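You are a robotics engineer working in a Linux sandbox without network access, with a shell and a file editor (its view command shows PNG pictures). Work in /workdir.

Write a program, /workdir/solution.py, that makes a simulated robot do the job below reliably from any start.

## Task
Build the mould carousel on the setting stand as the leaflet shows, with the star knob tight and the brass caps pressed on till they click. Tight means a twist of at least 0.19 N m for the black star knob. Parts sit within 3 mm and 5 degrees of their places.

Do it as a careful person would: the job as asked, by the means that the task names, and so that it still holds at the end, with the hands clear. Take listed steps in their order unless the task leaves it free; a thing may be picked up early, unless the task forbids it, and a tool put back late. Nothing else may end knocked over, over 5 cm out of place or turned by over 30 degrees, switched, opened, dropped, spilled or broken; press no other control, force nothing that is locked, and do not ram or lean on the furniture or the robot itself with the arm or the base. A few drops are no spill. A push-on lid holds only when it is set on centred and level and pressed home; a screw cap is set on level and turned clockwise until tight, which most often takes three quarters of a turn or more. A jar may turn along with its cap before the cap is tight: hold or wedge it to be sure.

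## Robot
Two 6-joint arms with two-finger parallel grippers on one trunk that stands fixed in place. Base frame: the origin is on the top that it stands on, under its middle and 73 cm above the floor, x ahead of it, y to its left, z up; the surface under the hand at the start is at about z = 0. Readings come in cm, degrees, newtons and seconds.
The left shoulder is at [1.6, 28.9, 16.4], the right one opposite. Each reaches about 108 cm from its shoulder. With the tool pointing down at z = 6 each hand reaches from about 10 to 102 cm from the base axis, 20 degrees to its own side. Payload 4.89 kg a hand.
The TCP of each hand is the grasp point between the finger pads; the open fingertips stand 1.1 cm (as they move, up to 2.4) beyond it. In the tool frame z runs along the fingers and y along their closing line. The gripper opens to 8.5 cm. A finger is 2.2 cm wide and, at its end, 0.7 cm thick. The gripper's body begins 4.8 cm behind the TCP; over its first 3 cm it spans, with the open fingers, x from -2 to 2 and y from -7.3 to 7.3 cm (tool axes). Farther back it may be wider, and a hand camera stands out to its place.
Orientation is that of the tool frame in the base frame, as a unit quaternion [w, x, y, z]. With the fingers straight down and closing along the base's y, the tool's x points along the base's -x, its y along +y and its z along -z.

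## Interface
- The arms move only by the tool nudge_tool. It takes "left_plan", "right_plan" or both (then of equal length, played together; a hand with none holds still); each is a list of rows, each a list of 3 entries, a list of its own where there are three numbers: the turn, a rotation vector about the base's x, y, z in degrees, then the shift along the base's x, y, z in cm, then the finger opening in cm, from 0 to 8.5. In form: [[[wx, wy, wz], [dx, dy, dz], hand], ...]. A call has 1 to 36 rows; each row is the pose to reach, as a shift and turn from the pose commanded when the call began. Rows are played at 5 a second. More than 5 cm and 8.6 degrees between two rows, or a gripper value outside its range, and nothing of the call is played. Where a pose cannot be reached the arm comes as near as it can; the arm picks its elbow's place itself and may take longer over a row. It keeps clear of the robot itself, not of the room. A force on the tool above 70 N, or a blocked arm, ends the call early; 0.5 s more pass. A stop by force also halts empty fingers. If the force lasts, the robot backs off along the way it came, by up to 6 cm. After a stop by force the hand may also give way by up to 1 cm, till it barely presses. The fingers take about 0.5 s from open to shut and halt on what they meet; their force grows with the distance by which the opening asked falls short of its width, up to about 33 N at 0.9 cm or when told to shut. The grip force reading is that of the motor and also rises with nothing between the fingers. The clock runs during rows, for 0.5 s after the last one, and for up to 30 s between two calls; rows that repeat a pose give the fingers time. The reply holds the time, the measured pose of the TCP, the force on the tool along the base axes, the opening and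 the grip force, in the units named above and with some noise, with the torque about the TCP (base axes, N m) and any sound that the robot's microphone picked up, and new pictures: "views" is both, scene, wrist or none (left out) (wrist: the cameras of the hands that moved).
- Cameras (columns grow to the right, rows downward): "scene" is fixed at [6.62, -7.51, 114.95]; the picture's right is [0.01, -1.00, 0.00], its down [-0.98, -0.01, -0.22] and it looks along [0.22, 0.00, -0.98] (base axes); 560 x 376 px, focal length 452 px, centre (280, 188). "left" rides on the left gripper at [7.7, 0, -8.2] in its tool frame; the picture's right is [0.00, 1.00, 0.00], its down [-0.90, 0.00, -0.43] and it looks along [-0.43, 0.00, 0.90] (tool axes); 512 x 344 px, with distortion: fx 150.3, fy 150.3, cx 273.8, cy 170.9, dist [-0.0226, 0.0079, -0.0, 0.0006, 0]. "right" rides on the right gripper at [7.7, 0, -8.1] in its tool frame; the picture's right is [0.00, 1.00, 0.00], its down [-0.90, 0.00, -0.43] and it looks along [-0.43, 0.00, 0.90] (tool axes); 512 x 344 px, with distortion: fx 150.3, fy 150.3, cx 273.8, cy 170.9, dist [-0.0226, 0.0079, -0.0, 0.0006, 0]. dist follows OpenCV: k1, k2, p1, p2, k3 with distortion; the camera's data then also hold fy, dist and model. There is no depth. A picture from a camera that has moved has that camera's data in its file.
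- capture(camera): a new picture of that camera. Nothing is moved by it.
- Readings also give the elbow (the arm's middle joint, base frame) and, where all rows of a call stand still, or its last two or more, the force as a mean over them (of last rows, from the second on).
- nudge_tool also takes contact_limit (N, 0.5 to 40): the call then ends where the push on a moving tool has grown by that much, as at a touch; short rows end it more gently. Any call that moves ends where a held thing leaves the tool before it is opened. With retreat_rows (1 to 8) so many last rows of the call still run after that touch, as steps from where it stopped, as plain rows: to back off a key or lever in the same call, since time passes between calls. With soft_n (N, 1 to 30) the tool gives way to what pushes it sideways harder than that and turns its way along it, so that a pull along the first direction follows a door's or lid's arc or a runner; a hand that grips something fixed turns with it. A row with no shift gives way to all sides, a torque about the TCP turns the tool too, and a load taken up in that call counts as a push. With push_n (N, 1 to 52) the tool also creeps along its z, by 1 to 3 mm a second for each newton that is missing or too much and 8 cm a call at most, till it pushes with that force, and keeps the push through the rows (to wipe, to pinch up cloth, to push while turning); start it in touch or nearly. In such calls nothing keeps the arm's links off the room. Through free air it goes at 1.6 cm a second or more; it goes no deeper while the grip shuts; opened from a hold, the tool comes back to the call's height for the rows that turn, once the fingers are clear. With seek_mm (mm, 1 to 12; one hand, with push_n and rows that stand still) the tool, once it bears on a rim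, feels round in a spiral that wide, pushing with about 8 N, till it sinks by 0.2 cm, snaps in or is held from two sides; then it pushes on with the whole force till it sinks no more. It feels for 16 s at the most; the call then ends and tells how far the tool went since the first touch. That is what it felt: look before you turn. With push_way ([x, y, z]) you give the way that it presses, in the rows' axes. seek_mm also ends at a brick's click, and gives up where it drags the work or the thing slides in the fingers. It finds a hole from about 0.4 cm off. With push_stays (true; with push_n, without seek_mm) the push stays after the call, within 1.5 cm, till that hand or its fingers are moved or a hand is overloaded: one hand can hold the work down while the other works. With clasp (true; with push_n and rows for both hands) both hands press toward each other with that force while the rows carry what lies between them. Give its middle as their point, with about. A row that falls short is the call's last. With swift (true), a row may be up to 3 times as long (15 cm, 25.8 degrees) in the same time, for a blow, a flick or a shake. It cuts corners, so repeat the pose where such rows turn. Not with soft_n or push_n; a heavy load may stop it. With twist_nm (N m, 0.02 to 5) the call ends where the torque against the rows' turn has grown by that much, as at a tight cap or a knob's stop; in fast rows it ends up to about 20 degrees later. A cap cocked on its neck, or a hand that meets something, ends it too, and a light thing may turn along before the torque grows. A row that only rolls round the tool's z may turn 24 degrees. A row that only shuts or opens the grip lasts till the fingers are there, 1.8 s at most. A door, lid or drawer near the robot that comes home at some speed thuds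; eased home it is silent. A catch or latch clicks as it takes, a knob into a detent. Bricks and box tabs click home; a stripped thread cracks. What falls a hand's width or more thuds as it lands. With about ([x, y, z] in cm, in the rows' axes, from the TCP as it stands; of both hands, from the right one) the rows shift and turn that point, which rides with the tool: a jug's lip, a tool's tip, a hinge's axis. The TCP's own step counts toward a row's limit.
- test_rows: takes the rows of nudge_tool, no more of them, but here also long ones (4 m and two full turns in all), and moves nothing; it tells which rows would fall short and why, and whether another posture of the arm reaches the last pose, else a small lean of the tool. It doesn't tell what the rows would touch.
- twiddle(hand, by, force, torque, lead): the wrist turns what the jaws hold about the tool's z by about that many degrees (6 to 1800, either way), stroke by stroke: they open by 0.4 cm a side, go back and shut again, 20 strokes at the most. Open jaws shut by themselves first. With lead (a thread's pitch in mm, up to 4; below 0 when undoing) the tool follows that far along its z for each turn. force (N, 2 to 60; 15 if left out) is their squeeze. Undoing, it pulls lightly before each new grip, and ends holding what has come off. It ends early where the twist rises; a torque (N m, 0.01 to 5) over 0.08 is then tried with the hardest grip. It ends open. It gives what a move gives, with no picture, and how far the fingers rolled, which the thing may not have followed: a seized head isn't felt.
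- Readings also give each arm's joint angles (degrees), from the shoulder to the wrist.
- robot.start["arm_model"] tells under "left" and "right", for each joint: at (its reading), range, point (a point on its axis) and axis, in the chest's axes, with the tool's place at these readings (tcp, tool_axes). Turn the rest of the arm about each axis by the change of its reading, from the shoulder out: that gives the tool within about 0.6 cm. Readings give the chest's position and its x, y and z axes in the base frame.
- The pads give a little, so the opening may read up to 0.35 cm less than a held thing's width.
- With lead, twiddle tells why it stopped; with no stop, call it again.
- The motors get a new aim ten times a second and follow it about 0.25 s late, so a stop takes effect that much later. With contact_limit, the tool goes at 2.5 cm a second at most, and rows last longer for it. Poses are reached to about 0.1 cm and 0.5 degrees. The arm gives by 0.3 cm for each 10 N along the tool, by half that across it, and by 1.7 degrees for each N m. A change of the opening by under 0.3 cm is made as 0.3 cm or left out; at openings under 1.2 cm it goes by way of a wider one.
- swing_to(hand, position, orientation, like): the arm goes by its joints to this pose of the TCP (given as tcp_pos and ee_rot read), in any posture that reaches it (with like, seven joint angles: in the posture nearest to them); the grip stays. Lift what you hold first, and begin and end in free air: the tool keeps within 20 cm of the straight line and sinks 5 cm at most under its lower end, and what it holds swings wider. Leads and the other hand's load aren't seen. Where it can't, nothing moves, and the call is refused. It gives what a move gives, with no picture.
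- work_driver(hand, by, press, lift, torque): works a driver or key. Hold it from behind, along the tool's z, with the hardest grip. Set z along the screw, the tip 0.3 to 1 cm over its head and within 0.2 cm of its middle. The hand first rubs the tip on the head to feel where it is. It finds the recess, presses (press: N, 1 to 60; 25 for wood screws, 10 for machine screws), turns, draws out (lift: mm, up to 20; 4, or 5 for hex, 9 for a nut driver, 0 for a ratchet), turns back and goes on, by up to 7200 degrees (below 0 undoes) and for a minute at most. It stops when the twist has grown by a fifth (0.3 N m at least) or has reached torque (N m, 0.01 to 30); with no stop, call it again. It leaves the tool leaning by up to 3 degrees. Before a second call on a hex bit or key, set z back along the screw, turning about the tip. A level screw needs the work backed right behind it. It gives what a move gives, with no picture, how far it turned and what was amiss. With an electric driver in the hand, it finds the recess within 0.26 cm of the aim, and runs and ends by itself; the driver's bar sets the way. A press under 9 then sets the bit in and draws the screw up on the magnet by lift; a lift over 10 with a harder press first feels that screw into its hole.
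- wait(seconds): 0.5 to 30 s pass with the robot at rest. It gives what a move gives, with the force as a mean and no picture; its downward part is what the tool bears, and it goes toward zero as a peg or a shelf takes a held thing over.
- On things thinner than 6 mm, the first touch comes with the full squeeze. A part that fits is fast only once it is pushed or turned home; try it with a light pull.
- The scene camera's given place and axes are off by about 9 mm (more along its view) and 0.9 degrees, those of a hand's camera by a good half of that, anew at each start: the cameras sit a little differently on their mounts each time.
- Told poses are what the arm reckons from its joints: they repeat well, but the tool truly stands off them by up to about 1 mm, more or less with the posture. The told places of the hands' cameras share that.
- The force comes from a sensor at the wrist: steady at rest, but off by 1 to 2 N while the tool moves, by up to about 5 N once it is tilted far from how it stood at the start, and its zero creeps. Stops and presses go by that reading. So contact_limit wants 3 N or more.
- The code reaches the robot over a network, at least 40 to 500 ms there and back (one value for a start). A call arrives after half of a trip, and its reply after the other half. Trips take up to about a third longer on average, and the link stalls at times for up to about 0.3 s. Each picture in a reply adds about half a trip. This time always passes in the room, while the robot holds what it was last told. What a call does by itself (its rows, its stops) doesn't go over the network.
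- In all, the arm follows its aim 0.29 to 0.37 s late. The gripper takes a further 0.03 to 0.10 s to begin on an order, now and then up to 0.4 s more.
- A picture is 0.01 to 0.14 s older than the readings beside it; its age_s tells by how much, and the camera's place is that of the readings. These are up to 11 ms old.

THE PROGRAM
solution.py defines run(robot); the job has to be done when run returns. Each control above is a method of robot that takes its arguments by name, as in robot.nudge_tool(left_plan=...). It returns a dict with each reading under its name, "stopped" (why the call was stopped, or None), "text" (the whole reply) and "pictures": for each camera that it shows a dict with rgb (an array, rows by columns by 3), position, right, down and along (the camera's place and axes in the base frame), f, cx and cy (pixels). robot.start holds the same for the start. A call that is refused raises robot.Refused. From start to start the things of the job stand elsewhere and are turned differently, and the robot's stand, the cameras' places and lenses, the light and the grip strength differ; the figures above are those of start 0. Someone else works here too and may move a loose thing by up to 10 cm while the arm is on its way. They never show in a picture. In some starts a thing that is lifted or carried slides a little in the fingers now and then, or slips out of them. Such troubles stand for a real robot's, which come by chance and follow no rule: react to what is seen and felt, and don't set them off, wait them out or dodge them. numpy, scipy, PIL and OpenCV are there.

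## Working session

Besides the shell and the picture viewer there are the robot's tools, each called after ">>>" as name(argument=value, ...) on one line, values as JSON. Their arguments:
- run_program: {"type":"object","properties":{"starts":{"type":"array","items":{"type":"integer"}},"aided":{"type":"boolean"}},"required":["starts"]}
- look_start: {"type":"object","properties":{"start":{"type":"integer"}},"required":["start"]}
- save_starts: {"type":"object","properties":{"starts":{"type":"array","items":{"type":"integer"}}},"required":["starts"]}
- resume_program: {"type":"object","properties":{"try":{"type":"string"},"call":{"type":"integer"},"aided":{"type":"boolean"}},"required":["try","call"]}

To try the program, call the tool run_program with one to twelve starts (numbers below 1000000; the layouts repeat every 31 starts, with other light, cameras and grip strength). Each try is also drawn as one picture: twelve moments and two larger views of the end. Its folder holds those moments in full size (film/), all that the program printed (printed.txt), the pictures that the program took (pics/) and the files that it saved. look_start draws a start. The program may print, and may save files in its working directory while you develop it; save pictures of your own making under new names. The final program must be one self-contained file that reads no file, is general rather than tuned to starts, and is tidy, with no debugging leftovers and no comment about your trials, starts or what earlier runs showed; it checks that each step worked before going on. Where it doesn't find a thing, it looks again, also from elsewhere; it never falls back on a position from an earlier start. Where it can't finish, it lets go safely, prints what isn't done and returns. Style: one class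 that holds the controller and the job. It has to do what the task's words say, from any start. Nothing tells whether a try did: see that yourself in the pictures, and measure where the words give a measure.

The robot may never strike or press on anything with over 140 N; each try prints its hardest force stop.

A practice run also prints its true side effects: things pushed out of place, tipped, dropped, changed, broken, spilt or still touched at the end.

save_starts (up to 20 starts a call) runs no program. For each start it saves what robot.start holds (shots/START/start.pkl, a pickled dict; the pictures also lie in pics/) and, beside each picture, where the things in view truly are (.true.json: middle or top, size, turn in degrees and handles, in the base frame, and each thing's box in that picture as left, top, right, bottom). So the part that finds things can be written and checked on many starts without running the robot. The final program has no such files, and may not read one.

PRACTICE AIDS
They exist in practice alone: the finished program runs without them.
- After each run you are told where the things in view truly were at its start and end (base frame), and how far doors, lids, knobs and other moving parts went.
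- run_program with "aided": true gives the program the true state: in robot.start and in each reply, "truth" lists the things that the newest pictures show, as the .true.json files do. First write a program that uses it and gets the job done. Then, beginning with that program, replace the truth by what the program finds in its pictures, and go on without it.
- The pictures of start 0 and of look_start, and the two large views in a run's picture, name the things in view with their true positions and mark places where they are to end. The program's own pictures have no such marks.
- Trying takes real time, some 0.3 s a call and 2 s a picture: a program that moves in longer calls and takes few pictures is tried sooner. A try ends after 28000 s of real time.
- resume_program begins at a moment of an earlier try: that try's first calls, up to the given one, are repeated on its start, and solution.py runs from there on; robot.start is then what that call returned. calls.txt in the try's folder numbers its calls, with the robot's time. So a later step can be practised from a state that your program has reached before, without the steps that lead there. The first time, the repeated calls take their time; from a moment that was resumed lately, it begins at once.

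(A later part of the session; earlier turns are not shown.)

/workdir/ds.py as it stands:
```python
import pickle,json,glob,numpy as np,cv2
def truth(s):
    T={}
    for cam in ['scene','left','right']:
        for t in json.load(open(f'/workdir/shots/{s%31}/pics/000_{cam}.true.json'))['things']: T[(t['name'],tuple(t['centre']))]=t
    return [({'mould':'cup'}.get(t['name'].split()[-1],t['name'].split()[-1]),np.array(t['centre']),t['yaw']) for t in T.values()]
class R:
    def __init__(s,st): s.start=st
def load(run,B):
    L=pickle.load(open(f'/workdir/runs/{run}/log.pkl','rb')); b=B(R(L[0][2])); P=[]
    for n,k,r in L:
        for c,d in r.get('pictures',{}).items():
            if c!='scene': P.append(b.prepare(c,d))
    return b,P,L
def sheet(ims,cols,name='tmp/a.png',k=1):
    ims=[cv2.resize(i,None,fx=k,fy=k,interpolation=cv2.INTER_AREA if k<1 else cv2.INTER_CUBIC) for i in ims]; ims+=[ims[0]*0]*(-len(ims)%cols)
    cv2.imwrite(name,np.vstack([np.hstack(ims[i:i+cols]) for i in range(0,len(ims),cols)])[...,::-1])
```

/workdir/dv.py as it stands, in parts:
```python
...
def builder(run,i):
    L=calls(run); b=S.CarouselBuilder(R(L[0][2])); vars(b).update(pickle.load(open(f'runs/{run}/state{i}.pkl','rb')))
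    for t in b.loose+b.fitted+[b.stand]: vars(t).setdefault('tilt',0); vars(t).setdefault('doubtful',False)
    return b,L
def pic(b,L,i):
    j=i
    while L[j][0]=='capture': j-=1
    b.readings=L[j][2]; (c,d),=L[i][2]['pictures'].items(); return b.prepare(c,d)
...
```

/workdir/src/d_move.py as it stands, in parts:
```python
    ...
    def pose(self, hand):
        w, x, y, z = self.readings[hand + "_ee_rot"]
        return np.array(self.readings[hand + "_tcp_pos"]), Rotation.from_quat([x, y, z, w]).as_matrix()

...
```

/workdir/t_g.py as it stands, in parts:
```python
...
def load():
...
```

View /workdir/runs/033_start111/film.png

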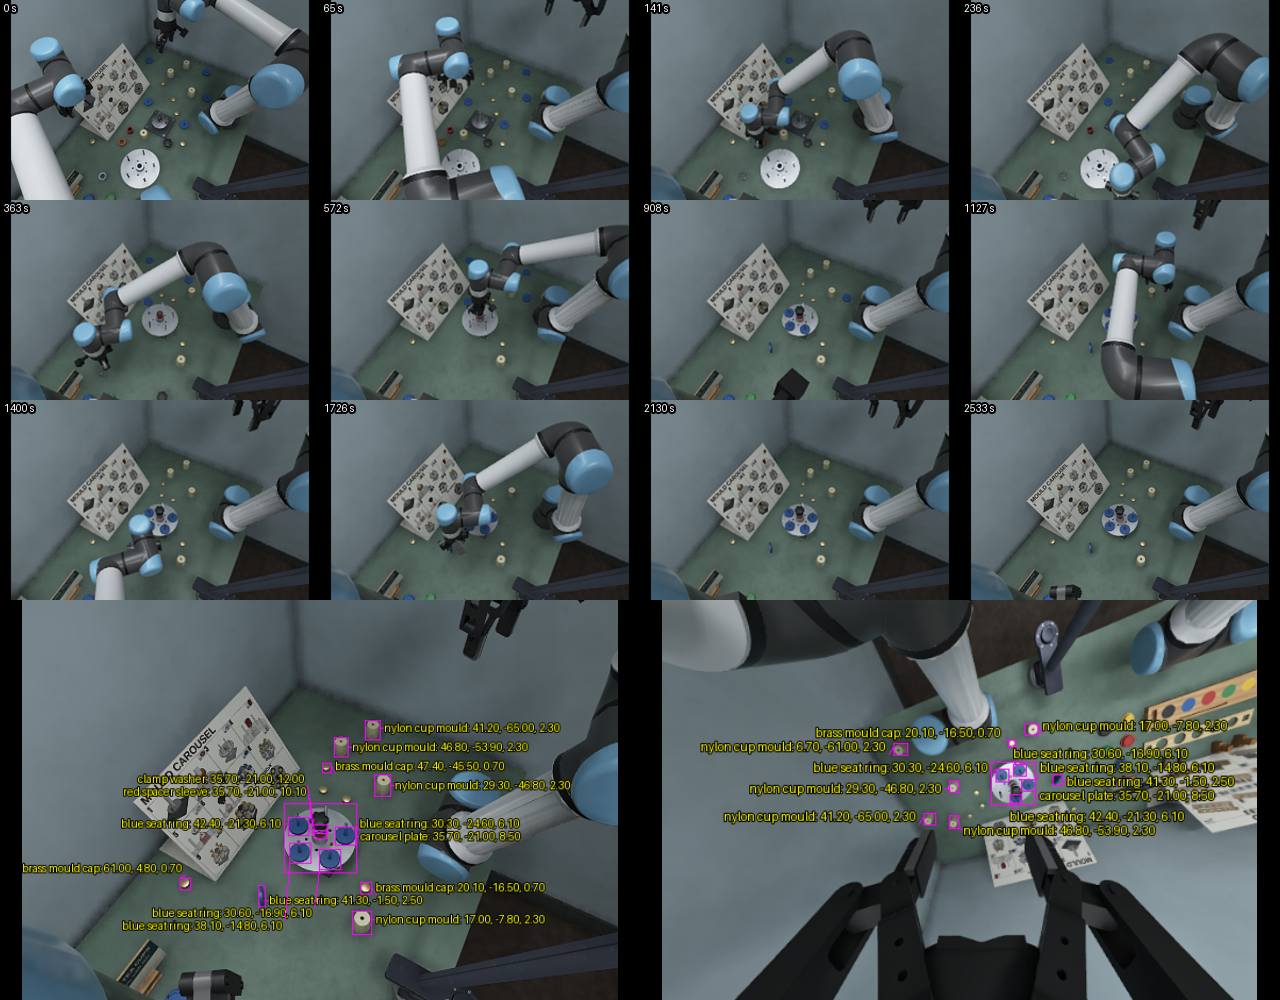

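```bash
cd /workdir && python3 lg.py 033_start111 n 190:445 | cut -c1-200 | head -70; cat src/d_move.py
```

```text
  n stroke 360 [ 35.72 -21.05  12.93] 0.04
  n stroke 600 [ 35.7  -21.11  12.77] 0.04
  n stroke 840 [ 35.75 -21.01  12.75] 0.05
  n stroke 1080 [ 35.72 -21.02  12.67] 0.06
  n stroke 1320 [ 35.75 -21.04  12.64] 0.07
  n stroke 1560 [ 35.72 -21.07  12.55] 0.05
  n twist -0.13
  n twist 0.17
  n twist 0.16
  n twist 0.22
  n twist 0.25
  n twist 0.33
  n tight 1560 13.09 [ 35.83 -21.06  12.42]
  n seen knob right
  s 5 ('ring', 0) 250
  n slip ring -0.2 [0.03 0.   2.3 ] 0.11
  n aim [-0.02  0.02  5.  ] -0.61
  n down [-0.05 -0.02 -0.01]
  n seen ring right
  s 6 ('ring', 1) 269
  n slip ring -0.18 [0.03 0.   2.26] 0.14
  n aim [ 0.11 -0.03  5.  ] 1.29
  n down [ 0.01 -0.03 -0.02]
  n seen ring right
  s 7 ('ring', 2) 287
  n slip ring 0.12 [0.04 0.   2.2 ] -0.06
  n aim [0.05 0.01 5.  ] -0.09
  n down [ 0.03 -0.03 -0.11]
  n seen ring right
  s 8 ('ring', 3) 305
  n slip ring -0.21 [0.05 0.   2.27] 0.0
  n aim [0.08 0.05 5.  ] -0.63
  n down [ 0.07 -0.06  6.38]
  n down [ 0.13 -0.07  5.69]
  n seek [ 1.07 -0.01  1.55]
  n seek [0.91 0.03 1.39]
  n slip ring -0.38 [0.05 0.   2.27] 0.0
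  n aim [0.03 0.01 5.  ] -0.97
  n down [0.16 0.05 5.38]
  n down [0.13 0.   4.67]
  n seek [0.97 0.32 1.35]
  n seek [0.36 0.46 1.37]
  n SETBACK the ring does not slide on
  n slip ring 1.41 [0.05 0.   2.27] 0.0
  n SETBACK something stands where the ring was to be put down
  n SETBACK the ring is not where it was seen
  n SETBACK the ring is not where it was seen
  n SETBACK the ring is not where it was seen
  n examined cup [  6.74 -60.84   0.  ] -0.0 0 2 3 [2.33 1.16 1.29]
  n slip ring -0.16 [0.1 0.  2.3] 0.03
  n aim [ 0.08 -0.02  5.  ] -1.76
  n down [0.03 0.03 6.4 ]
  n down [ 0.03 -0.    6.29]
  n seek [-0.22 -0.07 -0.12]
  n seen ring right
  s 9 ('ring', 4) 442
  n SETBACK no loose ring is to be seen
    # ------------------------------------------------------------------ keeping clear

    def room_distance(self, points):
        """Distance of points to the walls and the leaflet."""
        distance = np.minimum(self.back_wall - points[..., 0], points[..., 1] - self.side_wall)
        if self.leaflet is None:
            return distance
        local = (points - self.leaflet.place) @ self.turn(self.leaflet.yaw * UP)
        slope = np.radians(LEAFLET_SLOPE)
        before = local[..., 2] * np.cos(slope) - local[..., 0] * np.sin(slope)
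        above = local[..., 2] - LEAFLET_LENGTH * np.sin(slope)
        beside = np.abs(local[..., 1]) - LEAFLET_WIDTH / 2
        return np.minimum(distance, self.distance_outside(np.maximum(before, above), beside) + 0.3)

    @staticmethod
    def distance_outside(*beyond):
        """Distance to a body, from how far points lie beyond its bounds in ways that stand square to each other."""
        beyond = np.stack(beyond, -1)
        return np.linalg.norm(np.maximum(beyond, 0), axis=-1) + np.minimum(beyond.max(-1), 0)

    def foot_distance(self, points):
        """Distance of points to the stand's square foot."""
        x, y, z = np.moveaxis((points - self.stand.place) @ self.frame(self.stand.yaw), -1, 0)
        half = PARTS["stand"].top
        return self.distance_outside(np.abs(x) - half, np.abs(y) - half, z - PARTS["stand"].height)

    def things_distance(self, points, ignore=()):
        """Distance of points to what stands on the table; before the survey, to all it might be."""
        if self.clutter is None:
            return points[..., 2] - UNSURVEYED_HEIGHT
        distance = np.minimum(self.clutter.query(points, distance_upper_bound=14)[0], 14)
        distance = np.minimum(distance - 0.7 - 0.1 * np.clip(points[..., 2], 0, 13), self.foot_distance(points))
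        for post in self.posts(ignore):
            distance = np.minimum(distance, self.post_distance(points, *post))
        return distance

    def post_distance(self, points, x, y, radius, bottom, top):
        return self.distance_outside(np.hypot(points[..., 0] - x, points[..., 1] - y) - radius,
                                     np.maximum(points[..., 2] - top, bottom - points[..., 2]))

    def clearance(self, hand, joints, opening, ignore=(), load=None, other=PARKED, floor=-9.0):
        """Room to spare, beyond the least margins, for rows of joint angles (-99: out of reach).

        The fingers and their load have to stay over floor, the bulkier links over the table.
        """
        joints = np.atleast_2d(joints)
        if len(joints) > 100:
            return np.concatenate([self.clearance(hand, some, opening, ignore, load, other, floor)
                                   for some in np.array_split(joints, len(joints) // 50)])
        result = np.full(len(joints), -99.0)
        reached = np.isfinite(joints).all(1)
        if not reached.any():
            return result
        tcp, axes, arm = self.arm_shape(hand, joints[reached])

        def placed(spheres, origin, frame):
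            centres = origin[:, None] + np.einsum("nij,kj->nki", frame, spheres[:, :3])
            return np.dstack([centres, np.broadcast_to(spheres[:, 3], centres.shape[:2])])

        def apart(a, b):
            between = np.sqrt(sum((a[:, :, None, k] - b[:, None, :, k]) ** 2 for k in range(3)))
            return (between - a[:, :, None, 3] - b[:, None, :, 3]).min((1, 2))

        shape = self.hand_spheres(opening)
        gripper = placed(shape if load is None else np.vstack([shape, load]), tcp, axes)
        other_tcp, other_axes, other_arm = self.arm_shape(self.other(hand), other)
        neighbour = np.hstack([other_arm, placed(self.hand_spheres(8.5), other_tcp, other_axes)])
        moving, outer, front = (np.hstack([arm[:, first:], gripper]) for first in (4, 18, 28))
        solid = gripper[:, :len(shape)]
        bulky = np.hstack([arm[:, 21:], solid[:, shape[:, 3] > 1]])
        guarded = np.hstack([arm[:, 38:], solid + HAND_GAPS[:, None] * RADIUS])
        result[reached] = np.min([
            (self.room_distance(moving[..., :3]) - moving[..., 3]).min(1) - WALL_MARGIN,
            (self.things_distance(outer[..., :3], ignore) - outer[..., 3]).min(1) - THING_MARGIN,
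            (bulky[..., 2] - bulky[..., 3]).min(1) - THING_MARGIN,
            (gripper[..., 2] - gripper[..., 3]).min(1) - floor,
            apart(moving, neighbour) - ROBOT_MARGIN + self.leeway,
            apart(front, MAST[None]) - ROBOT_MARGIN + self.leeway,
            apart(arm[:, 4:28], MAST[None]) - ELBOW_MARGIN,
            *(apart(guarded, links[:, :18] + LINK_GAPS[:, None] * RADIUS) + self.leeway for links in (arm, other_arm)),
            3 * (np.hypot(*(tcp - TOOL_LENGTH * axes[:, :, 2] - SHOULDER * MIRROR[hand]).T[:2]) - WRIST_OFFSET - 0.4),
            apart(gripper, arm[:, :18]) - FOREARM_MARGIN,
            apart(solid, arm[:, 21:32]) - FOREARM_MARGIN], 0)
        return result

    def waypoints(self, hand, start, goal):
        """Joint angles that a way may lead through: over its ends, round the stand and some in between."""
        tcp, axes, _ = self.arm_shape(hand, [start, goal])
        nodes = []
        for k in (0, 1):
            spread = self.random.normal(0, 1, (40, 3)) * self.random.uniform(2, 14, (40, 1))
            spread[:, 2] = np.abs(spread[:, 2])
            spread = np.vstack([np.outer([2, 5, 9, 14, 20, 30], UP), spread])
            nodes.append(self.joints_for(hand, tcp[k] + spread, axes[k]))
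        if self.held is not None:
            round_stand = self.stand.place + CLEAR_RADIUS * self.heading(np.arange(0, 360, 30.0)) + tcp[1, 2] * UP
            nodes.append(self.joints_for(hand, round_stand, axes[1]))
        between = start + self.random.uniform(0, 1, (30, 1)) * (goal - start)
        between[:, :3] += self.random.normal(0, 0.35, (30, 3))
        between[:, 3] = between[:, 1] + between[:, 2]
        inside = ((between > JOINT_RANGE[:, 0]) & (between < JOINT_RANGE[:, 1])).all(1)
        return np.vstack([start, goal, *nodes, between[inside]])

    def route(self, hand, goal):
        """Joint waypoints of a free way to the goal, by a lazily checked roadmap; loads go round the carousel."""
        start, load = self.joints(hand), self.load_spheres(hand)

        def room(joints):
            return self.clearance(hand, joints, self.opening[hand], load=load,
                                  other=self.joints(self.other(hand)), floor=1.0)

        nodes = self.waypoints(hand, start, goal)
        spare = np.minimum(room(nodes), TRAVEL_MARGIN)
        keep = (spare > min(spare[:2].min(), TRAVEL_MARGIN - 0.01)) | (np.arange(len(nodes)) < 2)
        nodes, spare = nodes[keep], spare[keep]
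        places = self.arm_shape(hand, nodes)[0]
        lengths = np.linalg.norm(places[:, None] - places, axis=2)
        strides = lengths + 3 + np.linalg.norm((nodes[:, None] - nodes) * JOINT_LEVERS, axis=2)
        cost = strides.copy()
        if load is not None and self.plate():
            ways = np.linspace(places[:, None, :2], places[:, :2], 20) - self.stand.place[:2]
            cost += 6 * lengths * (np.linalg.norm(ways, axis=-1) < PARTS["plate"].foot + 2).mean(0)
        checked = set()
        for _ in range(400):
            before = shortest_path(cost, indices=0, return_predecessors=True)[1]
            if before[1] < 0:
                break
            way = [1]
            while way[-1]:
                way.append(before[way[-1]])
            for a, b in zip(way, way[1:]):
                if (a, b) in checked:
                    continue
                share = np.linspace(0, 1, int(strides[a, b] / 2) + 4)
                gone = lengths[a, b] * share
                need = np.minimum(np.minimum(spare[a] + 0.2 * gone, spare[b] + 0.2 * gone[::-1]),
                                  TRAVEL_MARGIN if min(a, b) > 1 else max(spare[a], spare[b]))
                if (room(nodes[a] + share[:, None] * (nodes[b] - nodes[a])) < need - 0.25).any():
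                    cost[a, b] = cost[b, a] = np.inf
                    break
                checked.add((a, b))
            else:
                return nodes[way[::-1]]
        return self.cramped_route(hand, nodes[:2], room)

    def cramped_route(self, hand, ends, room):
        """Joint waypoints of a way through a cramped place, by two random trees that grow toward each other."""
        spare = room(ends)

        def free_steps(a, b):
            steps = np.linspace(a, b, int(np.linalg.norm((b - a) * JOINT_LEVERS) / 0.6) + 2)[1:]
            away = np.linalg.norm((steps[:, None] - ends) * JOINT_LEVERS, axis=2)
            need = np.minimum((spare + 0.05 * away).min(1), 0.6) - 0.25
            for first in range(0, len(steps), 12):
                tight = np.flatnonzero(room(steps[first:first + 12]) < need[first:first + 12])
                if len(tight):
                    return steps[:first + tight[0]], False
            return steps, True

        def grow(tree, target):
            way = min(tree, key=lambda one: np.linalg.norm((one[-1] - target) * JOINT_LEVERS))
            steps, arrived = free_steps(way[-1], target)
            if len(steps):
                tree.append(way + [steps[-1 if arrived else len(steps) // 2]])
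            return arrived

        trees = [[[end]] for end in ends]
        for turn in range(3000):
            tree, other = trees[turn % 2], trees[1 - turn % 2]
            stray = self.random.normal(0, self.random.uniform(0.1, 0.8), 6) * (self.random.uniform(0, 1, 6) < 0.6)
            grow(tree, np.clip(tree[self.random.integers(len(tree))][-1] + stray, *JOINT_RANGE.T))
            if grow(other, tree[-1][-1]):
                way, short = trees[0][-1] + trees[1][-1][::-1], [ends[0]]
                while len(way) > 1:
                    way = way[next((k for k in range(len(way) - 1, 1, -1) if free_steps(way[0], way[k])[1]), 1):]
                    short.append(way[0])
                return np.array(short)
        raise Setback(f"no free way for the {hand} arm")

    # ------------------------------------------------------------------ moving

    @staticmethod
    def other(hand):
        return HANDS[1 - HANDS.index(hand)]

    def pose(self, hand):
        w, x, y, z = self.readings[hand + "_ee_rot"]
        return np.array(self.readings[hand + "_tcp_pos"]), Rotation.from_quat([x, y, z, w]).as_matrix()

    def joints(self, hand):
        return np.radians(np.delete(self.readings[hand + "_joint angles"], 2))

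    def play(self, hand, rows, **options):
        """Plays rows of (turn, shift) with the hand's present opening."""
        plan = [[[float(v) for v in turn], [float(v) for v in shift], float(self.opening[hand])]
                for turn, shift in rows]
        try:
            self.readings = self.robot.nudge_tool(**{hand + "_plan": plan}, views="none", **options)
        except self.robot.Refused as refusal:
            raise Setback(f"a move was refused: {refusal}") from refusal
        self.clicked |= self.readings.get("heard") == "snap"
        return self.readings

    def slide(self, hand, shift, turn=(0, 0, 0), step=4.0, rest=1, **options):
        """Moves straight by this shift and turn, in rows no longer than step."""
        count = int(np.ceil(max(np.linalg.norm(shift) / step, np.linalg.norm(turn) / 8, 1)))
        count = min(count, 36 - rest)
        shares = np.minimum(np.arange(1, count + rest + 1) / count, 1)
        return self.play(hand, [(np.multiply(turn, s), np.multiply(shift, s)) for s in shares], **options)

    def lower(self, hand, depth, force=5):
        """Goes down by this depth, slowest at both ends; tells whether this force was met."""
        shares = (1 - np.cos(np.linspace(0, np.pi, int(np.clip(10 + 2.5 * depth, 6, 35))))) / 2
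        rows = [((0, 0, 0), -depth * share * UP) for share in [*shares[1:], 1]]
        return bool(self.play(hand, rows, contact_limit=force)["stopped"])

    def go(self, hand, tcp, axes, within=0.25, step=4.0):
        """Moves straight to a pose near by and corrects until it is reached."""
        for _ in range(4):
            now, now_axes = self.pose(hand)
            shift, turn = tcp - now, self.turn_between(now_axes, axes)
            if np.linalg.norm(shift) < within and np.linalg.norm(turn) < 0.2 + 3 * within:
                return
            if self.slide(hand, shift, turn, step)["stopped"]:
                raise Setback(self.readings["stopped"])
        if np.linalg.norm(tcp - self.pose(hand)[0]) > 0.3:
            raise Setback(f"the {hand} hand fell short of its pose")

    def follow(self, hand, waypoints):
        """Drives along joint waypoints, more gently with a load, in as few calls as the row limits allow."""
        poses, step = [], 4.4 if self.held is None else 2.6
        for a, b in zip(waypoints, waypoints[1:]):
            tcp, axes, _ = self.arm_shape(hand, np.linspace(a, b, 30))
            stride = np.linalg.norm(np.diff(tcp, axis=0), axis=1).max() / step
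            swing = max(np.linalg.norm(self.turn_between(*pair)) for pair in zip(axes, axes[1:])) / 7.8
            count = int(29 * max(stride, swing)) + 1
            shares = np.minimum(np.arange(1, count + 2) / count, 1)
            poses += zip(*self.arm_shape(hand, a + shares[:, None] * (b - a))[:2])
        while poses:
            now, now_axes = self.pose(hand)
            rows = []
            while poses and len(rows) < 36 and (not rows or np.linalg.norm(rows[-1][0]) < 150):
                tcp, axes = poses.pop(0)
                rows.append((self.turn_between(now_axes, axes), tcp - now))
            if self.play(hand, rows)["stopped"]:
                raise Setback(self.readings["stopped"])
            now, now_axes = self.pose(hand)
            if np.linalg.norm(tcp - now) > 0.55 or np.linalg.norm(self.turn_between(now_axes, axes)) > 2:
                raise Setback(f"the {hand} arm fell short on its way")

    def parked(self, hand):
        return np.abs(self.joints(hand) - PARKED)[:5].max() < 0.05

    def park(self, hand):
        if not self.parked(hand):
            self.follow(hand, self.route(hand, np.append(PARKED[:5], self.joints(hand)[5] / 2)))

    def travel(self, hand, tcp, axes):
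        """Goes to a pose by a free way, with the other arm parked."""
        goal = self.joints_for(hand, tcp, axes)[0]
        if not np.isfinite(goal).all():
            raise Setback(f"a pose is out of the {hand} arm's reach")
        self.park(self.other(hand))
        self.follow(hand, self.route(hand, goal))

    def push(self, hand, force, **options):
        """Creeps along the fingers till the tool pushes with this force."""
        return self.play(hand, [((0, 0, 0), (0, 0, 0))] * (3 if options else 12), push_n=force, **options)

    def set_fingers(self, hand, opening):
        self.opening[hand] = float(np.clip(opening, 0, 8.5))
        self.slide(hand, (0, 0, 0))

    def go_and_look(self, hand, target, yaw, height):
        """A picture from over a spot, as near to the wanted view as the camera can get, or None."""
        yaws = yaw + np.arange(-180, 180, 20.0)
        offsets = np.vstack([np.zeros(3)] + [r * self.heading(np.arange(0, 360, 45.0)) for r in (5, 10, 17, 26)])
        yaws, offsets = np.repeat(yaws, len(offsets)), np.tile(offsets, (len(yaws), 1))
        order = np.argsort(np.linalg.norm(offsets, axis=1) + 0.15 * np.abs(yaws - yaw))
        places = np.append(target[:2], height) + offsets
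        for some in np.array_split(order, 12):
            joints = self.joints_for(hand, places[some], self.tool(yaws[some]))
            free = some[self.clearance(hand, joints, self.opening[hand]) > 1]
            if len(free):
                with suppress(Setback):
                    self.travel(hand, places[free[0]], self.tool(yaws[free[0]]))
                    return self.take_picture(hand)
                break
        return None
```

```bash
cd /workdir && python3 lg.py 033_start111 a 305:319 | cut -c1-200; cat > tmp/v1.py <<'E'
import sys; sys.path.insert(0,'/workdir')
from dv import *
b,L=builder('033_start111',8)
ims=[]
for i in range(305,350):
    if L[i][0]=='capture':
        p=pic(b,L,i); print(i,p.camera, b.pose(p.camera)[0])
        im=(255*(p.rgb/255.)**.7).astype(np.uint8)[120:344,160:400]
        im=cv2.resize(im,None,fx=1.8,fy=1.8,interpolation=cv2.INTER_CUBIC); cv2.putText(im,str(i),(5,20),0,.7,(255,255,0),2); ims.append(im)
while len(ims)%3: ims.append(0*ims[0])
cv2.imwrite('tmp/o.png',np.vstack([np.hstack(ims[k:k+3]) for k in range(0,len(ims),3)])[...,::-1])
E
python3 tmp/v1.py
```

```text
  n seen ring right
  s 8 ('ring', 3) 305
306 704s r nudg 17 {} [ 27.85 -66.44   6.46] [-0.2  0.   1.2] [ 0.   -0.03  0.01] 6.88 
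308 705s r nudg 2 {} [ 27.88 -66.52   6.46] [-0.5 -0.2  1.1] [ 0.04 -0.08  0.01] 6.88 
309 706s r nudg 2 {} [ 27.85 -66.57   6.48] [-0.2  0.2  0.8] [-0.01 -0.04  0.02] 6.88 
310 711s r nudg 20 {'contact_limit': 5} [ 27.83 -66.61   2.27] [-0.2  0.2  1.2] [-0.02 -0.04  0.04] 6.88 
311 712s r nudg 2 {} [ 27.84 -66.61   2.27] [ 0.  -0.3  1.3] [ 0.03 -0.02  0.04] 5.16 
313 714s r nudg 4 {} [ 27.83 -66.58   6.44] [ 0.  -0.5 -0.1] [0.07 0.   0.02] 5.16 
314 719s r nudg 23 {} [ 30.49 -24.68  16.81] [-0.2  0.1  0.3] [-0.01 -0.03  0.02] 5.16 
315 721s r nudg 3 {} [ 30.48 -24.7   16.81] [-0.2  0.   0.2] [ 0.   -0.04  0.01] 5.16 
  n slip ring -0.21 [0.05 0.   2.27] 0.0
  n aim [0.08 0.05 5.  ] -0.63
317 722s r nudg 2 {} [ 30.52 -24.56  15.05] [-0.1  0.2  0.6] [-0.02 -0.02  0.01] 5.16 
318 723s r nudg 2 {} [ 30.58 -24.64  15.05] [-0.2 -0.5  0.2] [ 0.07 -0.03  0.02] 5.16 
319 724s r nudg 2 {} [ 30.41 -24.6   15.12] [-0.5 -0.5  0.4] [ 0.08 -0.07  0.02] 5.16 
305 right [ 30.5  -16.98  16.84]
307 right [ 27.85 -66.44   6.46]
312 right [ 27.84 -66.61   2.27]
316 right [ 30.48 -24.7   16.81]
326 right [ 31.44 -24.57  16.47]
340 right [32.04 -1.72  7.84]
346 right [40.97 -1.8   6.47]
348 right [40.98 -1.8   6.47]
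```

View /workdir/tmp/o.png

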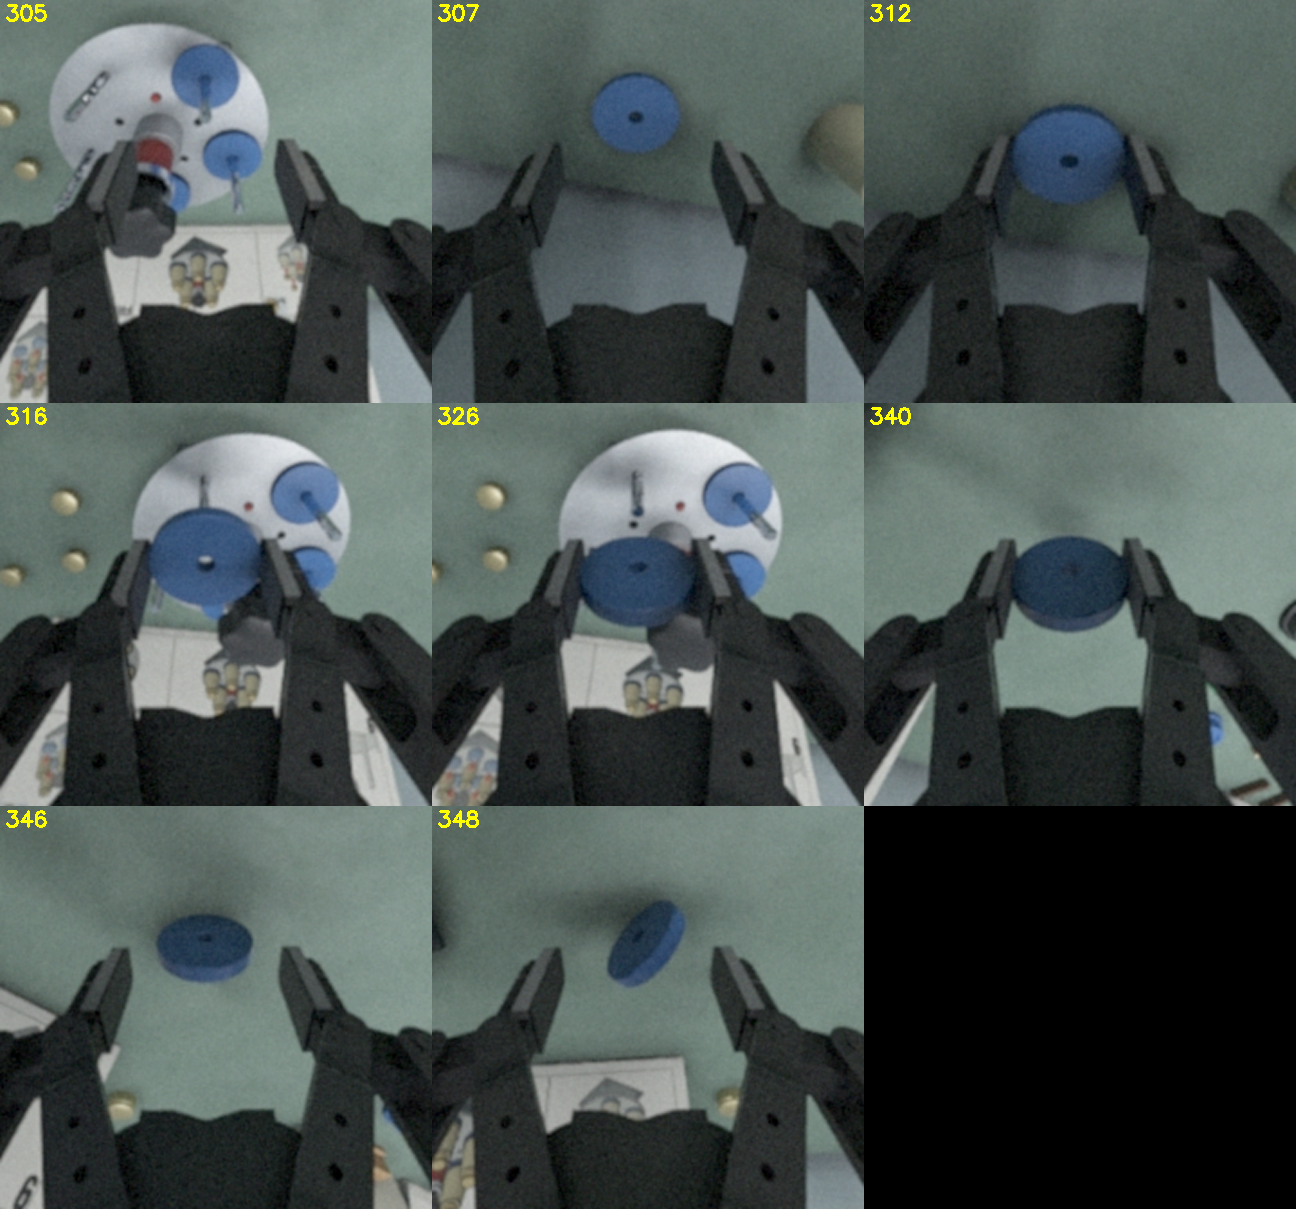

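```bash
cd /workdir && python3 lg.py 033_start121 a 446:500 | cut -c1-330 | head -80
```

```text
446 1005s l nudg 25 {'contact_limit': 5} [30.39 -4.85 10.93] [ 0.5 -0.7  2.3] [0.12 0.1  0.02] 4.15 
  n down [ 0.01 -0.02 -0.01]
447 1007s l nudg 2 {} [30.38 -4.85 10.82] [ 0.2 -0.1  0. ] [ 0.02 -0.01  0.02] 5.27 
448 1008s l nudg 5 {} [30.44 -4.84 18.81] [ 0.2 -0.3 -0.6] [0.05 0.   0.  ] 5.27 
  n seen cup left
  s 14 ('cup', 4) 449
450 1014s l nudg 18 {} [ 25.71 -39.8   19.14] [ 0.3 -0.2 -0.7] [0.03 0.01 0.01] 5.27 
452 1018s l nudg 17 {} [ 25.74 -39.84  19.16] [ 0.3  0.2 -0.4] [-0.02  0.    0.01] 5.27 
454 1022s l nudg 14 {} [ 25.79 -39.79  19.17] [ 0.6 -0.2 -1. ] [0.05 0.05 0.01] 5.27 
456 1031s l nudg 16 {} [ 18.94 -46.76  10.53] [-0.4  1.9 -2.7] [-0.28  0.13  0.19] 5.68 
458 1034s l nudg 24 {'contact_limit': 5} [ 18.95 -46.85   8.57] [ 0.   1.3 -2. ] [-0.2   0.12  0.15] 5.68 left hand out of reach, approached as far as the arm can: row 11 (row 11: the arm would meet the robot's body; short by 0.7 cm and 0.0 degrees)
  n SETBACK the arm fell short of the cup
459 1041s l nudg 23 {} [ 19.02 -46.65  10.48] [ 0.2  1.  -3.1] [-0.19  0.23  0.09] 5.68 
460 1043s l nudg 4 {} [ 18.93 -46.8   10.53] [-0.1  1.9 -2.5] [-0.28  0.15  0.17] 5.68 
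462 1045s l nudg 4 {} [ 19.16 -46.77  10.48] [-0.1  0.7 -1.6] [-0.13  0.01  0.05] 5.68 
464 1047s l nudg 4 {} [ 18.99 -46.81  10.7 ] [-0.8  1.3 -3.1] [-0.23  0.12  0.14] 5.68 
466 1049s l nudg 3 {} [ 19.13 -46.77  10.57] [-0.2  1.2 -2.3] [-0.23  0.1   0.11] 5.68 
  n SETBACK the cup does not keep its place
468 1058s l nudg 35 {} [13.51 28.6  68.41] [ 0.4 -0.2 -0.5] [0.05 0.02 0.  ] 5.68 
469 1063s r nudg 20 {} [ 19.68 -46.27   9.88] [-5.8  4.9 -3.1] [-0.58  0.02  1.07] 5.75 
  n SETBACK no room to take the cup
471 1070s r nudg 24 {} [ 31.11 -36.7   18.11] [ 0.7  0.9 -0.1] [-0.14  0.1  -0.02] 5.75 
472 1072s r nudg 3 {} [ 30.46 -34.99  19.12] [0.6 0.6 0.1] [-0.06  0.11  0.02] 5.75 
474 1076s r nudg 17 {} [ 30.47 -35.05  19.17] [1.1 0.8 0.3] [-0.09  0.17  0.  ] 5.75 
476 1080s r nudg 17 {} [ 30.47 -35.03  19.11] [1.1 1.5 0.3] [-0.23  0.18  0.01] 5.75 
478 1100s r nudg 16 {} [ 13.5  -28.59  68.45] [0.6 1.1 0. ] [-0.14  0.11 -0.01] 5.75 
479 1108s l nudg 35 {} [ 18.58 -46.97  10.57] [-0.2  1.2 -2.5] [-0.23  0.11  0.12] 5.68 
481 1110s l nudg 2 {} [ 18.79 -46.9   10.58] [ 0.   1.3 -2.5] [-0.24  0.13  0.12] 5.68 
482 1112s l nudg 24 {'contact_limit': 5} [ 18.77 -46.85   8.94] [-0.1  0.8 -2.2] [-0.18  0.09  0.11] 5.68 left hand out of reach, approached as far as the arm can: row 10 (row 10: the arm would meet the robot's body; short by 0.7 cm and 0.0 degrees)
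  n SETBACK the arm fell short of the cup
483 1122s l nudg 35 {} [13.47 28.56 68.45] [ 0.4  0.2 -0.6] [-0.01  0.03  0.01] 5.68 
484 1127s r nudg 21 {} [ 19.27 -46.29   9.94] [-5.2  4.6 -2.3] [-0.49 -0.01  0.96] 5.75 
486 1128s r nudg 2 {} [ 19.3  -46.38   9.94] [-5.6  4.7 -2.7] [-0.56  0.03  1.01] 5.75 
487 1131s r nudg 24 {'contact_limit': 5} [ 19.28 -46.38   9.04] [-5.8  4.9 -2.3] [-0.53 -0.03  1.06] 5.75 right hand out of reach, approached as far as the arm can: row 7 (row 7: the arm would meet the robot's body; short by 0.4 cm and 0.0 degrees)
  n SETBACK the arm fell short of the cup
488 1138s r nudg 25 {} [ 28.96 -35.74  17.84] [0.3 0.7 0.2] [-0.12  0.03  0.  ] 5.75 
489 1139s r nudg 3 {} [ 30.39 -35.    19.14] [1.  0.7 0. ] [-0.08  0.14  0.01] 5.75 
491 1144s r nudg 17 {} [ 30.45 -35.    19.16] [0.3 0.7 0.2] [-0.11  0.06  0.  ] 5.75 
493 1148s r nudg 17 {} [ 30.48 -35.02  19.09] [0.9 1.1 0.3] [-0.15  0.16 -0.01] 5.75 
  n shove cup [ 18.43 -47.03   0.  ] 23.57 left [ 18.43 -47.03   0.  ] [ 2.54 -5.44  0.  ] [3.18 3.18 5.36]
495 1167s r nudg 16 {} [ 13.47 -28.57  68.43] [ 1.3  0.8 -0.1] [-0.09  0.19 -0.01] 5.75 
496 1174s l nudg 31 {} [ 20.62 -39.49   8.16] [ 0.2  1.9 -3.1] [-0.41  0.2   0.17] 0.0 
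497 1178s l nudg 19 {'contact_limit': 6} [ 17.47 -42.67   2.81] [ 0.2  1.3 -2.9] [-0.34  0.19  0.15] 0.0 
498 1183s l nudg 21 {'contact_limit': 10} [ 20.03 -48.07   2.81] [-0.5  1.5 -3.2] [-0.36  0.14  0.17] 0.0 
499 1185s l nudg 6 {} [ 23.09 -44.62   8.19] [-0.3  0.6 -3.1] [-0.26  0.16  0.1 ] 0.0 
500 1190s l nudg 21 {} [ 21.08 -36.58  19.41] [ 0.5 -0.2 -0.8] [0.04 0.03 0.01] 8.53 
```

```bash
cd /workdir && python3 lg.py 033_start135 n 0:640 | grep -E "SETBACK|examined|shove| s " | cut -c1-200 | head -60; python3 lg.py 033_start135 a 512:530 | cut -c1-200
```

```text
  s 0 ('collar', None) 37
  n examined sleeve [53.61 24.56  0.  ] -0.0 0 3 3 [1.84 1.53]
  n examined ring [ 22.47 -58.39   0.  ] -0.0 0 3 3 [1.38]
  n SETBACK stopped in row 5 (right hand): the held thing left the tool; the commanded pose is now the measured one
  n examined collar [44.87 -3.47  0.  ] -0.0 0 3 3 [1.82]
  s 1 ('plate', None) 91
  n SETBACK stopped in row 12 (right hand): the held thing left the tool; the commanded pose is now the measured one
  n examined cap [ -0.63 -11.09   1.3 ] 114.72 90 1 3 [0.72 0.92 0.64]
  s 2 ('sleeve', None) 153
  n SETBACK the sleeve is not where it was seen
  n examined sleeve [47.26 19.41  0.  ] -0.0 0 3 3 [1.81 1.53]
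  s 3 ('washer', None) 183
  s 4 ('knob', None) 198
  s 5 ('ring', 0) 279
  s 6 ('ring', 1) 296
  s 7 ('ring', 2) 314
  s 8 ('ring', 3) 330
  s 9 ('ring', 4) 350
  s 10 ('cup', 0) 383
  s 11 ('cup', 1) 402
  s 12 ('cup', 2) 420
  n examined cap [ -0.4 -11.2   1.3] 97.87 90 1 3 [0.6  0.77 0.68]
  s 13 ('cup', 3) 445
  s 14 ('cup', 4) 462
  s 15 ('cap', 0) 494
  s 16 ('cap', 1) 517
  n SETBACK stopped in row 6 (left hand): the held thing left the tool; the commanded pose is now the measured one
  n examined cap [ 39.55 -30.39   0.  ] -0.0 0 3 3 [2.07 1.43 1.69]
  s 17 ('cap', 2) 554
  s 18 ('cap', 3) 575
  s 19 ('cap', 4) 607
  n SETBACK no loose cap is to be seen
  n examined cap [ -0.89 -11.23   1.3 ] 117.05 90 1 3 [0.69 1.05 0.65]
  n SETBACK no loose cap is to be seen
512 1150s l nudg 12 {'push_n': 3} [ 42.39 -10.69  13.47] [-2.5 -1.   2.5] [-0.2   0.09  0.07] 2.53 
  n centre -0.31
513 1151s l nudg 2 {'contact_limit': 8} [ 42.41 -10.86  13.48] [-2.   2.2  3.1] [-0.02  0.1  -0.06] 2.53 
  n centre -0.15
514 1152s l nudg 2 {'contact_limit': 8} [ 42.42 -10.97  13.49] [-0.7  2.8  3.3] [-0.06  0.04 -0.06] 2.53 
  n centre -0.04
515 1154s l nudg 2 {} [ 42.5  -11.03  13.37] [-0.1  0.1  0.9] [-0.01  0.01  0.01] 3.84 
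516 1155s l nudg 3 {} [ 42.47 -11.04  17.05] [ 0.2 -0.4  0.5] [ 0.05  0.05 -0.01] 3.84 
  n seen cap left
  s 16 ('cap', 1) 517
518 1158s l nudg 6 {} [ 46.36 -29.31   7.3 ] [ 0.1 -0.2  0.9] [0.02 0.04 0.02] 4.23 
520 1159s l nudg 2 {} [ 46.54 -29.16   7.32] [0.1 0.  0.5] [-0.01  0.03  0.  ] 4.23 
521 1164s l nudg 21 {'contact_limit': 5} [ 46.59 -29.14   2.71] [-0.2  0.1  1.3] [-0.01 -0.02  0.03] 4.23 
522 1165s l nudg 2 {} [ 46.6  -29.14   2.72] [0.2 0.3 1.7] [-0.03 -0.01  0.02] 2.55 
524 1167s l nudg 4 {} [ 46.57 -29.16   7.25] [ 0.2  0.1 -0.2] [-0.01  0.03 -0.01] 2.55 
525 1169s l nudg 21 {} [ 48.85 -18.63  12.86] [0.2 0.4 0.5] [-0.03  0.04  0.  ] 1.24  6 : the held thing left the tool
  n SETBACK stopped in row 6 (left hand): the held thing left the tool; the commanded pose is now the measured one
526 1170s l nudg 2 {} [ 48.83 -18.63  12.88] [0.2 0.2 0.6] [-0.02  0.04  0.02] 3.84 
527 1176s l nudg 25 {} [13.48 28.58 68.34] [-0.2  0.1  0.4] [-0.01 -0.01  0.01] 3.84 
528 1180s r nudg 18 {} [ 48.8  -18.59  21.03] [-0.4  0.   0.6] [ 0.02 -0.03  0.02] 5.36 
530 1186s r nudg 20 {} [ 39.52 -30.45   9.84] [0.1 0.4 1.1] [-0.03  0.04  0.01] 5.36 
```

View /workdir/runs/033_start135/film.png

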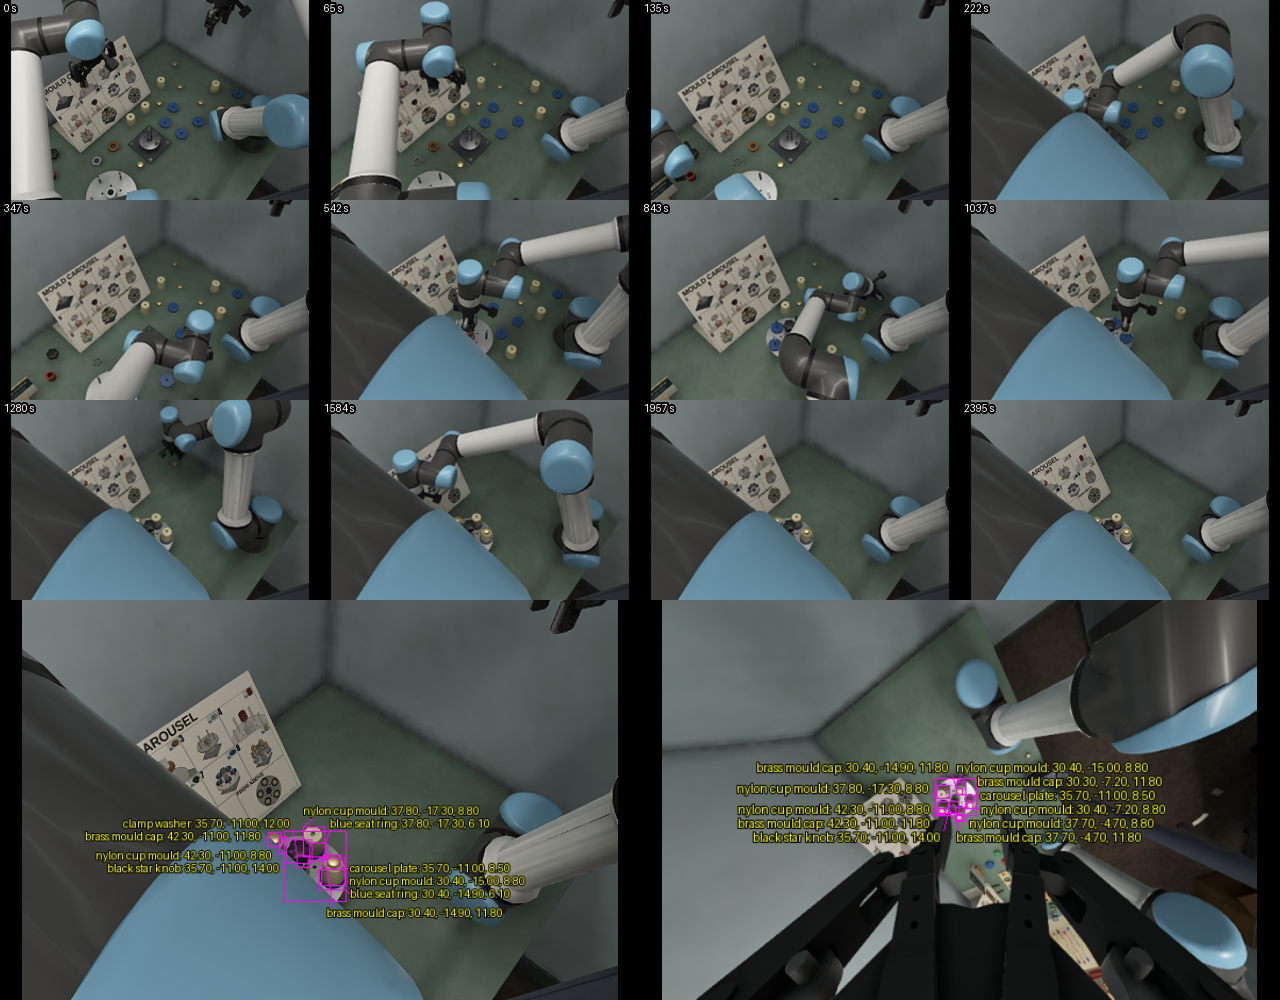

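```bash
cd /workdir && python3 lg.py 033_start135 a 91:135 | cut -c1-170 | head -50; python3 - <<'E'
import sys; sys.path.insert(0,'/workdir')
import pickle
L=pickle.load(open('runs/033_start135/log.pkl','rb')); c=0
for n,k,r in L:
    if n not in('note','step','start'): c+=1
    if n=='note' and k[0]=='examined' and k[1]=='cap': print(c,k)
E
```

```text
  n seen collar right
  s 1 ('plate', None) 91
92 247s r nudg 5 {} [ 49.01 -13.35  10.36] [-0.5  0.3  0.4] [-0.06 -0.07 -0.01] 5.63 
94 249s r nudg 2 {} [ 48.84 -13.34  10.35] [-0.5  0.1  0.3] [-0.03 -0.08 -0.01] 5.63 
95 250s r nudg 2 {} [ 48.95 -13.44  10.35] [-0.4  0.3  0.1] [-0.05 -0.07  0.  ] 5.63 
96 252s r nudg 2 {} [ 48.82 -13.42  10.34] [-0.3  0.   0.5] [ 0.01 -0.06  0.  ] 5.63 
97 257s r nudg 24 {'contact_limit': 5} [ 48.83 -13.39   4.48] [-0.3  0.2  0.5] [-0.04 -0.03  0.01] 5.63 
98 258s r nudg 2 {} [ 48.82 -13.39   4.49] [-0.7  0.3  1. ] [-0.06 -0.08  0.  ] 4.16 
100 260s r nudg 4 {} [ 48.79 -13.4   10.35] [-0.3  0.  -0.7] [ 0.02 -0.05 -0.01] 4.16 
101 264s r nudg 16 {} [ 20.   -18.76  10.35] [-0.2  0.  -0.5] [ 0.02 -0.04 -0.01] 4.16 
102 269s r nudg 24 {'contact_limit': 5} [ 20.02 -18.75   4.54] [-0.4  0.3  0.5] [-0.04 -0.06 -0.01] 4.16  23 : the force on the tool changed 
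103 271s r nudg 2 {} [ 20.01 -18.75   4.54] [-0.3  0.2  0.4] [-0.04 -0.04 -0.01] 5.36 
104 272s r nudg 4 {} [ 20.02 -18.77  10.47] [ 0.   0.3 -0.2] [-0.04 -0.01 -0.02] 5.36 
105 275s r nudg 6 {} [ 37.58 -22.98   6.4 ] [-0.4  0.2  0.2] [-0.04 -0.05  0.  ] 6.88 
107 280s r nudg 20 {'contact_limit': 5} [ 37.59 -22.91   2.27] [-0.1  0.   0.2] [ 0.01 -0.01  0.01] 6.88 
108 282s r nudg 2 {} [ 37.59 -22.91   2.28] [-0.3 -0.2  0.4] [ 0.04 -0.06  0.02] 5.04 
110 283s r nudg 4 {} [ 37.58 -22.93   6.53] [ 0.1  0.5 -0.7] [-0.07 -0.01 -0.03] 5.04 
111 288s r nudg 16 {} [20.06 -3.72  6.46] [-0.3 -0.2 -0.3] [ 0.04 -0.05  0.  ] 5.04 
112 293s r nudg 20 {'contact_limit': 5} [20.13 -3.66  2.28] [-0.1  0.4  1.4] [-0.05 -0.03  0.01] 5.04 
113 294s r nudg 2 {} [20.13 -3.66  2.28] [-0.3  0.4  0.3] [-0.04 -0.04  0.01] 6.49 
114 295s r nudg 3 {} [20.09 -3.7   6.46] [-0.2  0.5 -0.1] [-0.06 -0.05 -0.01] 6.49 
115 300s r nudg 20 {} [32.03 -1.72  7.33] [-0.2  0.3  0. ] [-0.04 -0.05  0.  ] 4.16 
117 303s r nudg 2 {} [31.98 -1.65  7.31] [-0.2  0.3  0.2] [-0.03 -0.03  0.  ] 4.16 
118 308s r nudg 21 {'contact_limit': 5} [31.98 -1.63  2.66] [-0.2  0.3  0.5] [-0.03 -0.03  0.  ] 4.16 
119 309s r nudg 2 {} [31.98 -1.63  2.66] [-0.5  0.   0.8] [ 0.02 -0.02  0.  ] 2.53 
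121 311s r nudg 4 {} [31.97 -1.65  7.31] [-0.2  0.1 -0.8] [ 0.   -0.02 -0.02] 2.53 
122 314s r nudg 20 {} [27.46  1.13  7.23] [0.2 0.1 0.6] [0.   0.02 0.  ] 1.24  12 : the held thing left the tool
  n SETBACK stopped in row 12 (right hand): the held thing left the tool; the commanded pose is now the measured one
123 315s r nudg 2 {} [27.46  1.12  7.23] [0.3 0.  0.4] [ 0.02  0.03 -0.01] 3.75 
124 319s r nudg 16 {} [27.49  1.18 21.04] [-0.1  0.3  0.3] [-0.03 -0.01  0.  ] 3.75 
126 327s r nudg 18 {} [ 13.52 -28.63  68.44] [-0.1  0.1  0.3] [ 0.01 -0.01  0.  ] 3.75 
127 332s l nudg 21 {} [ 18.83 -10.91  12.91] [0.  0.3 0.2] [-0.03  0.02  0.01] 8.51 
128 333s l nudg 2 {} [ 15.75 -10.8    9.88] [0.  0.1 0.4] [-0.01  0.02  0.02] 8.51 
130 338s l nudg 19 {} [ 15.82 -10.81   9.94] [0.2 0.3 0.8] [-0.06  0.02  0.01] 8.51 
132 343s l nudg 22 {} [ 19.08 -12.8   11.31] [-0.3 -0.1  0. ] [ 0.   -0.01  0.01] 8.51 
133 347s l nudg 13 {} [ 15.9  -10.83   9.87] [0.2 0.2 0.7] [-0.01  0.04  0.02] 8.51 
  n examined cap [ -0.63 -11.09   1.3 ] 114.72 90 1 3 [0.72 0.92 0.64]
135 353s l nudg 20 {} [30.67  9.72 12.84] [-0.2  0.2  0. ] [-0.04 -0.02  0.02] 5.63 
134 ('examined', 'cap', array([ -0.63198974, -11.09038848,   1.3       ]), np.float64(114.71584062499998), 90, 1, 3, array([0.7211456 , 0.9237108 , 0.64175403], dtype=float32))
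427 ('examined', 'cap', array([ -0.39766717, -11.19541099,   1.3       ]), np.float64(97.866784375), 90, 1, 3, array([0.5984742 , 0.76750207, 0.6759038 ], dtype=float32))
535 ('examined', 'cap', array([ 39.5524093 , -30.39378125,   0.        ]), np.float64(-0.0), 0, 3, 3, array([2.0662634, 1.432322 , 1.6938717], dtype=float32))
638 ('examined', 'cap', array([ -0.88928491, -11.2320633 ,   1.3       ]), np.float64(117.047771875), 90, 1, 3, array([0.6892594, 1.0507913, 0.649194 ], dtype=float32))
677 ('examined', 'cap', array([-0.28507257, -9.81274471,  1.3       ]), np.float64(-90.02713125000004), 90, 1, 3, array([0.5991022 , 0.81241035, 0.62382317], dtype=float32))
729 ('examined', 'cap', array([ -0.41432662, -11.09951414,   1.3       ]), np.float64(119.49324375), 90, 0, 3, array([0.7247258 , 0.8667596 , 0.79085606], dtype=float32))
775 ('examined', 'cap', array([ -0.51499974, -11.09231107,   1.3       ]), np.float64(117.83918750000001), 90, 0, 3, array([0.62604475, 0.6681955 , 0.614335  ], dtype=float32))
816 ('examined', 'cap', array([ -0.83019339, -11.20491066,   1.3       ]), np.float64(118.2316125), 90, 1, 3, array([0.68158805, 1.0836551 , 0.6296877 ], dtype=float32))
858 ('examined', 'cap', array([ -0.62508523, -11.21498076,   1.3       ]), np.float64(126.224728125), 90, 0, 3, array([0.79964995, 1.2349269 , 0.8299864 ], dtype=float32))
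924 ('examined', 'cap', array([ -1.23404683, -10.9713203 ,   1.4       ]), np.float64(-0.0), 180, 1, 3, array([0.7812356 , 0.9109313 , 0.96906376], dtype=float32))
963 ('examined', 'cap', array([ -0.85195871, -11.24691295,   1.3       ]), np.float64(118.479215625), 90, 1, 3, array([0.72360146, 1.0239991 , 0.6240834 ], dtype=float32))
1008 ('examined', 'cap', array([ -0.84531328, -11.23346241,   1.3       ]), np.float64(118.120478125), 90, 1, 3, array([0.6893636 , 1.0527637 , 0.63863945], dtype=float32))
```

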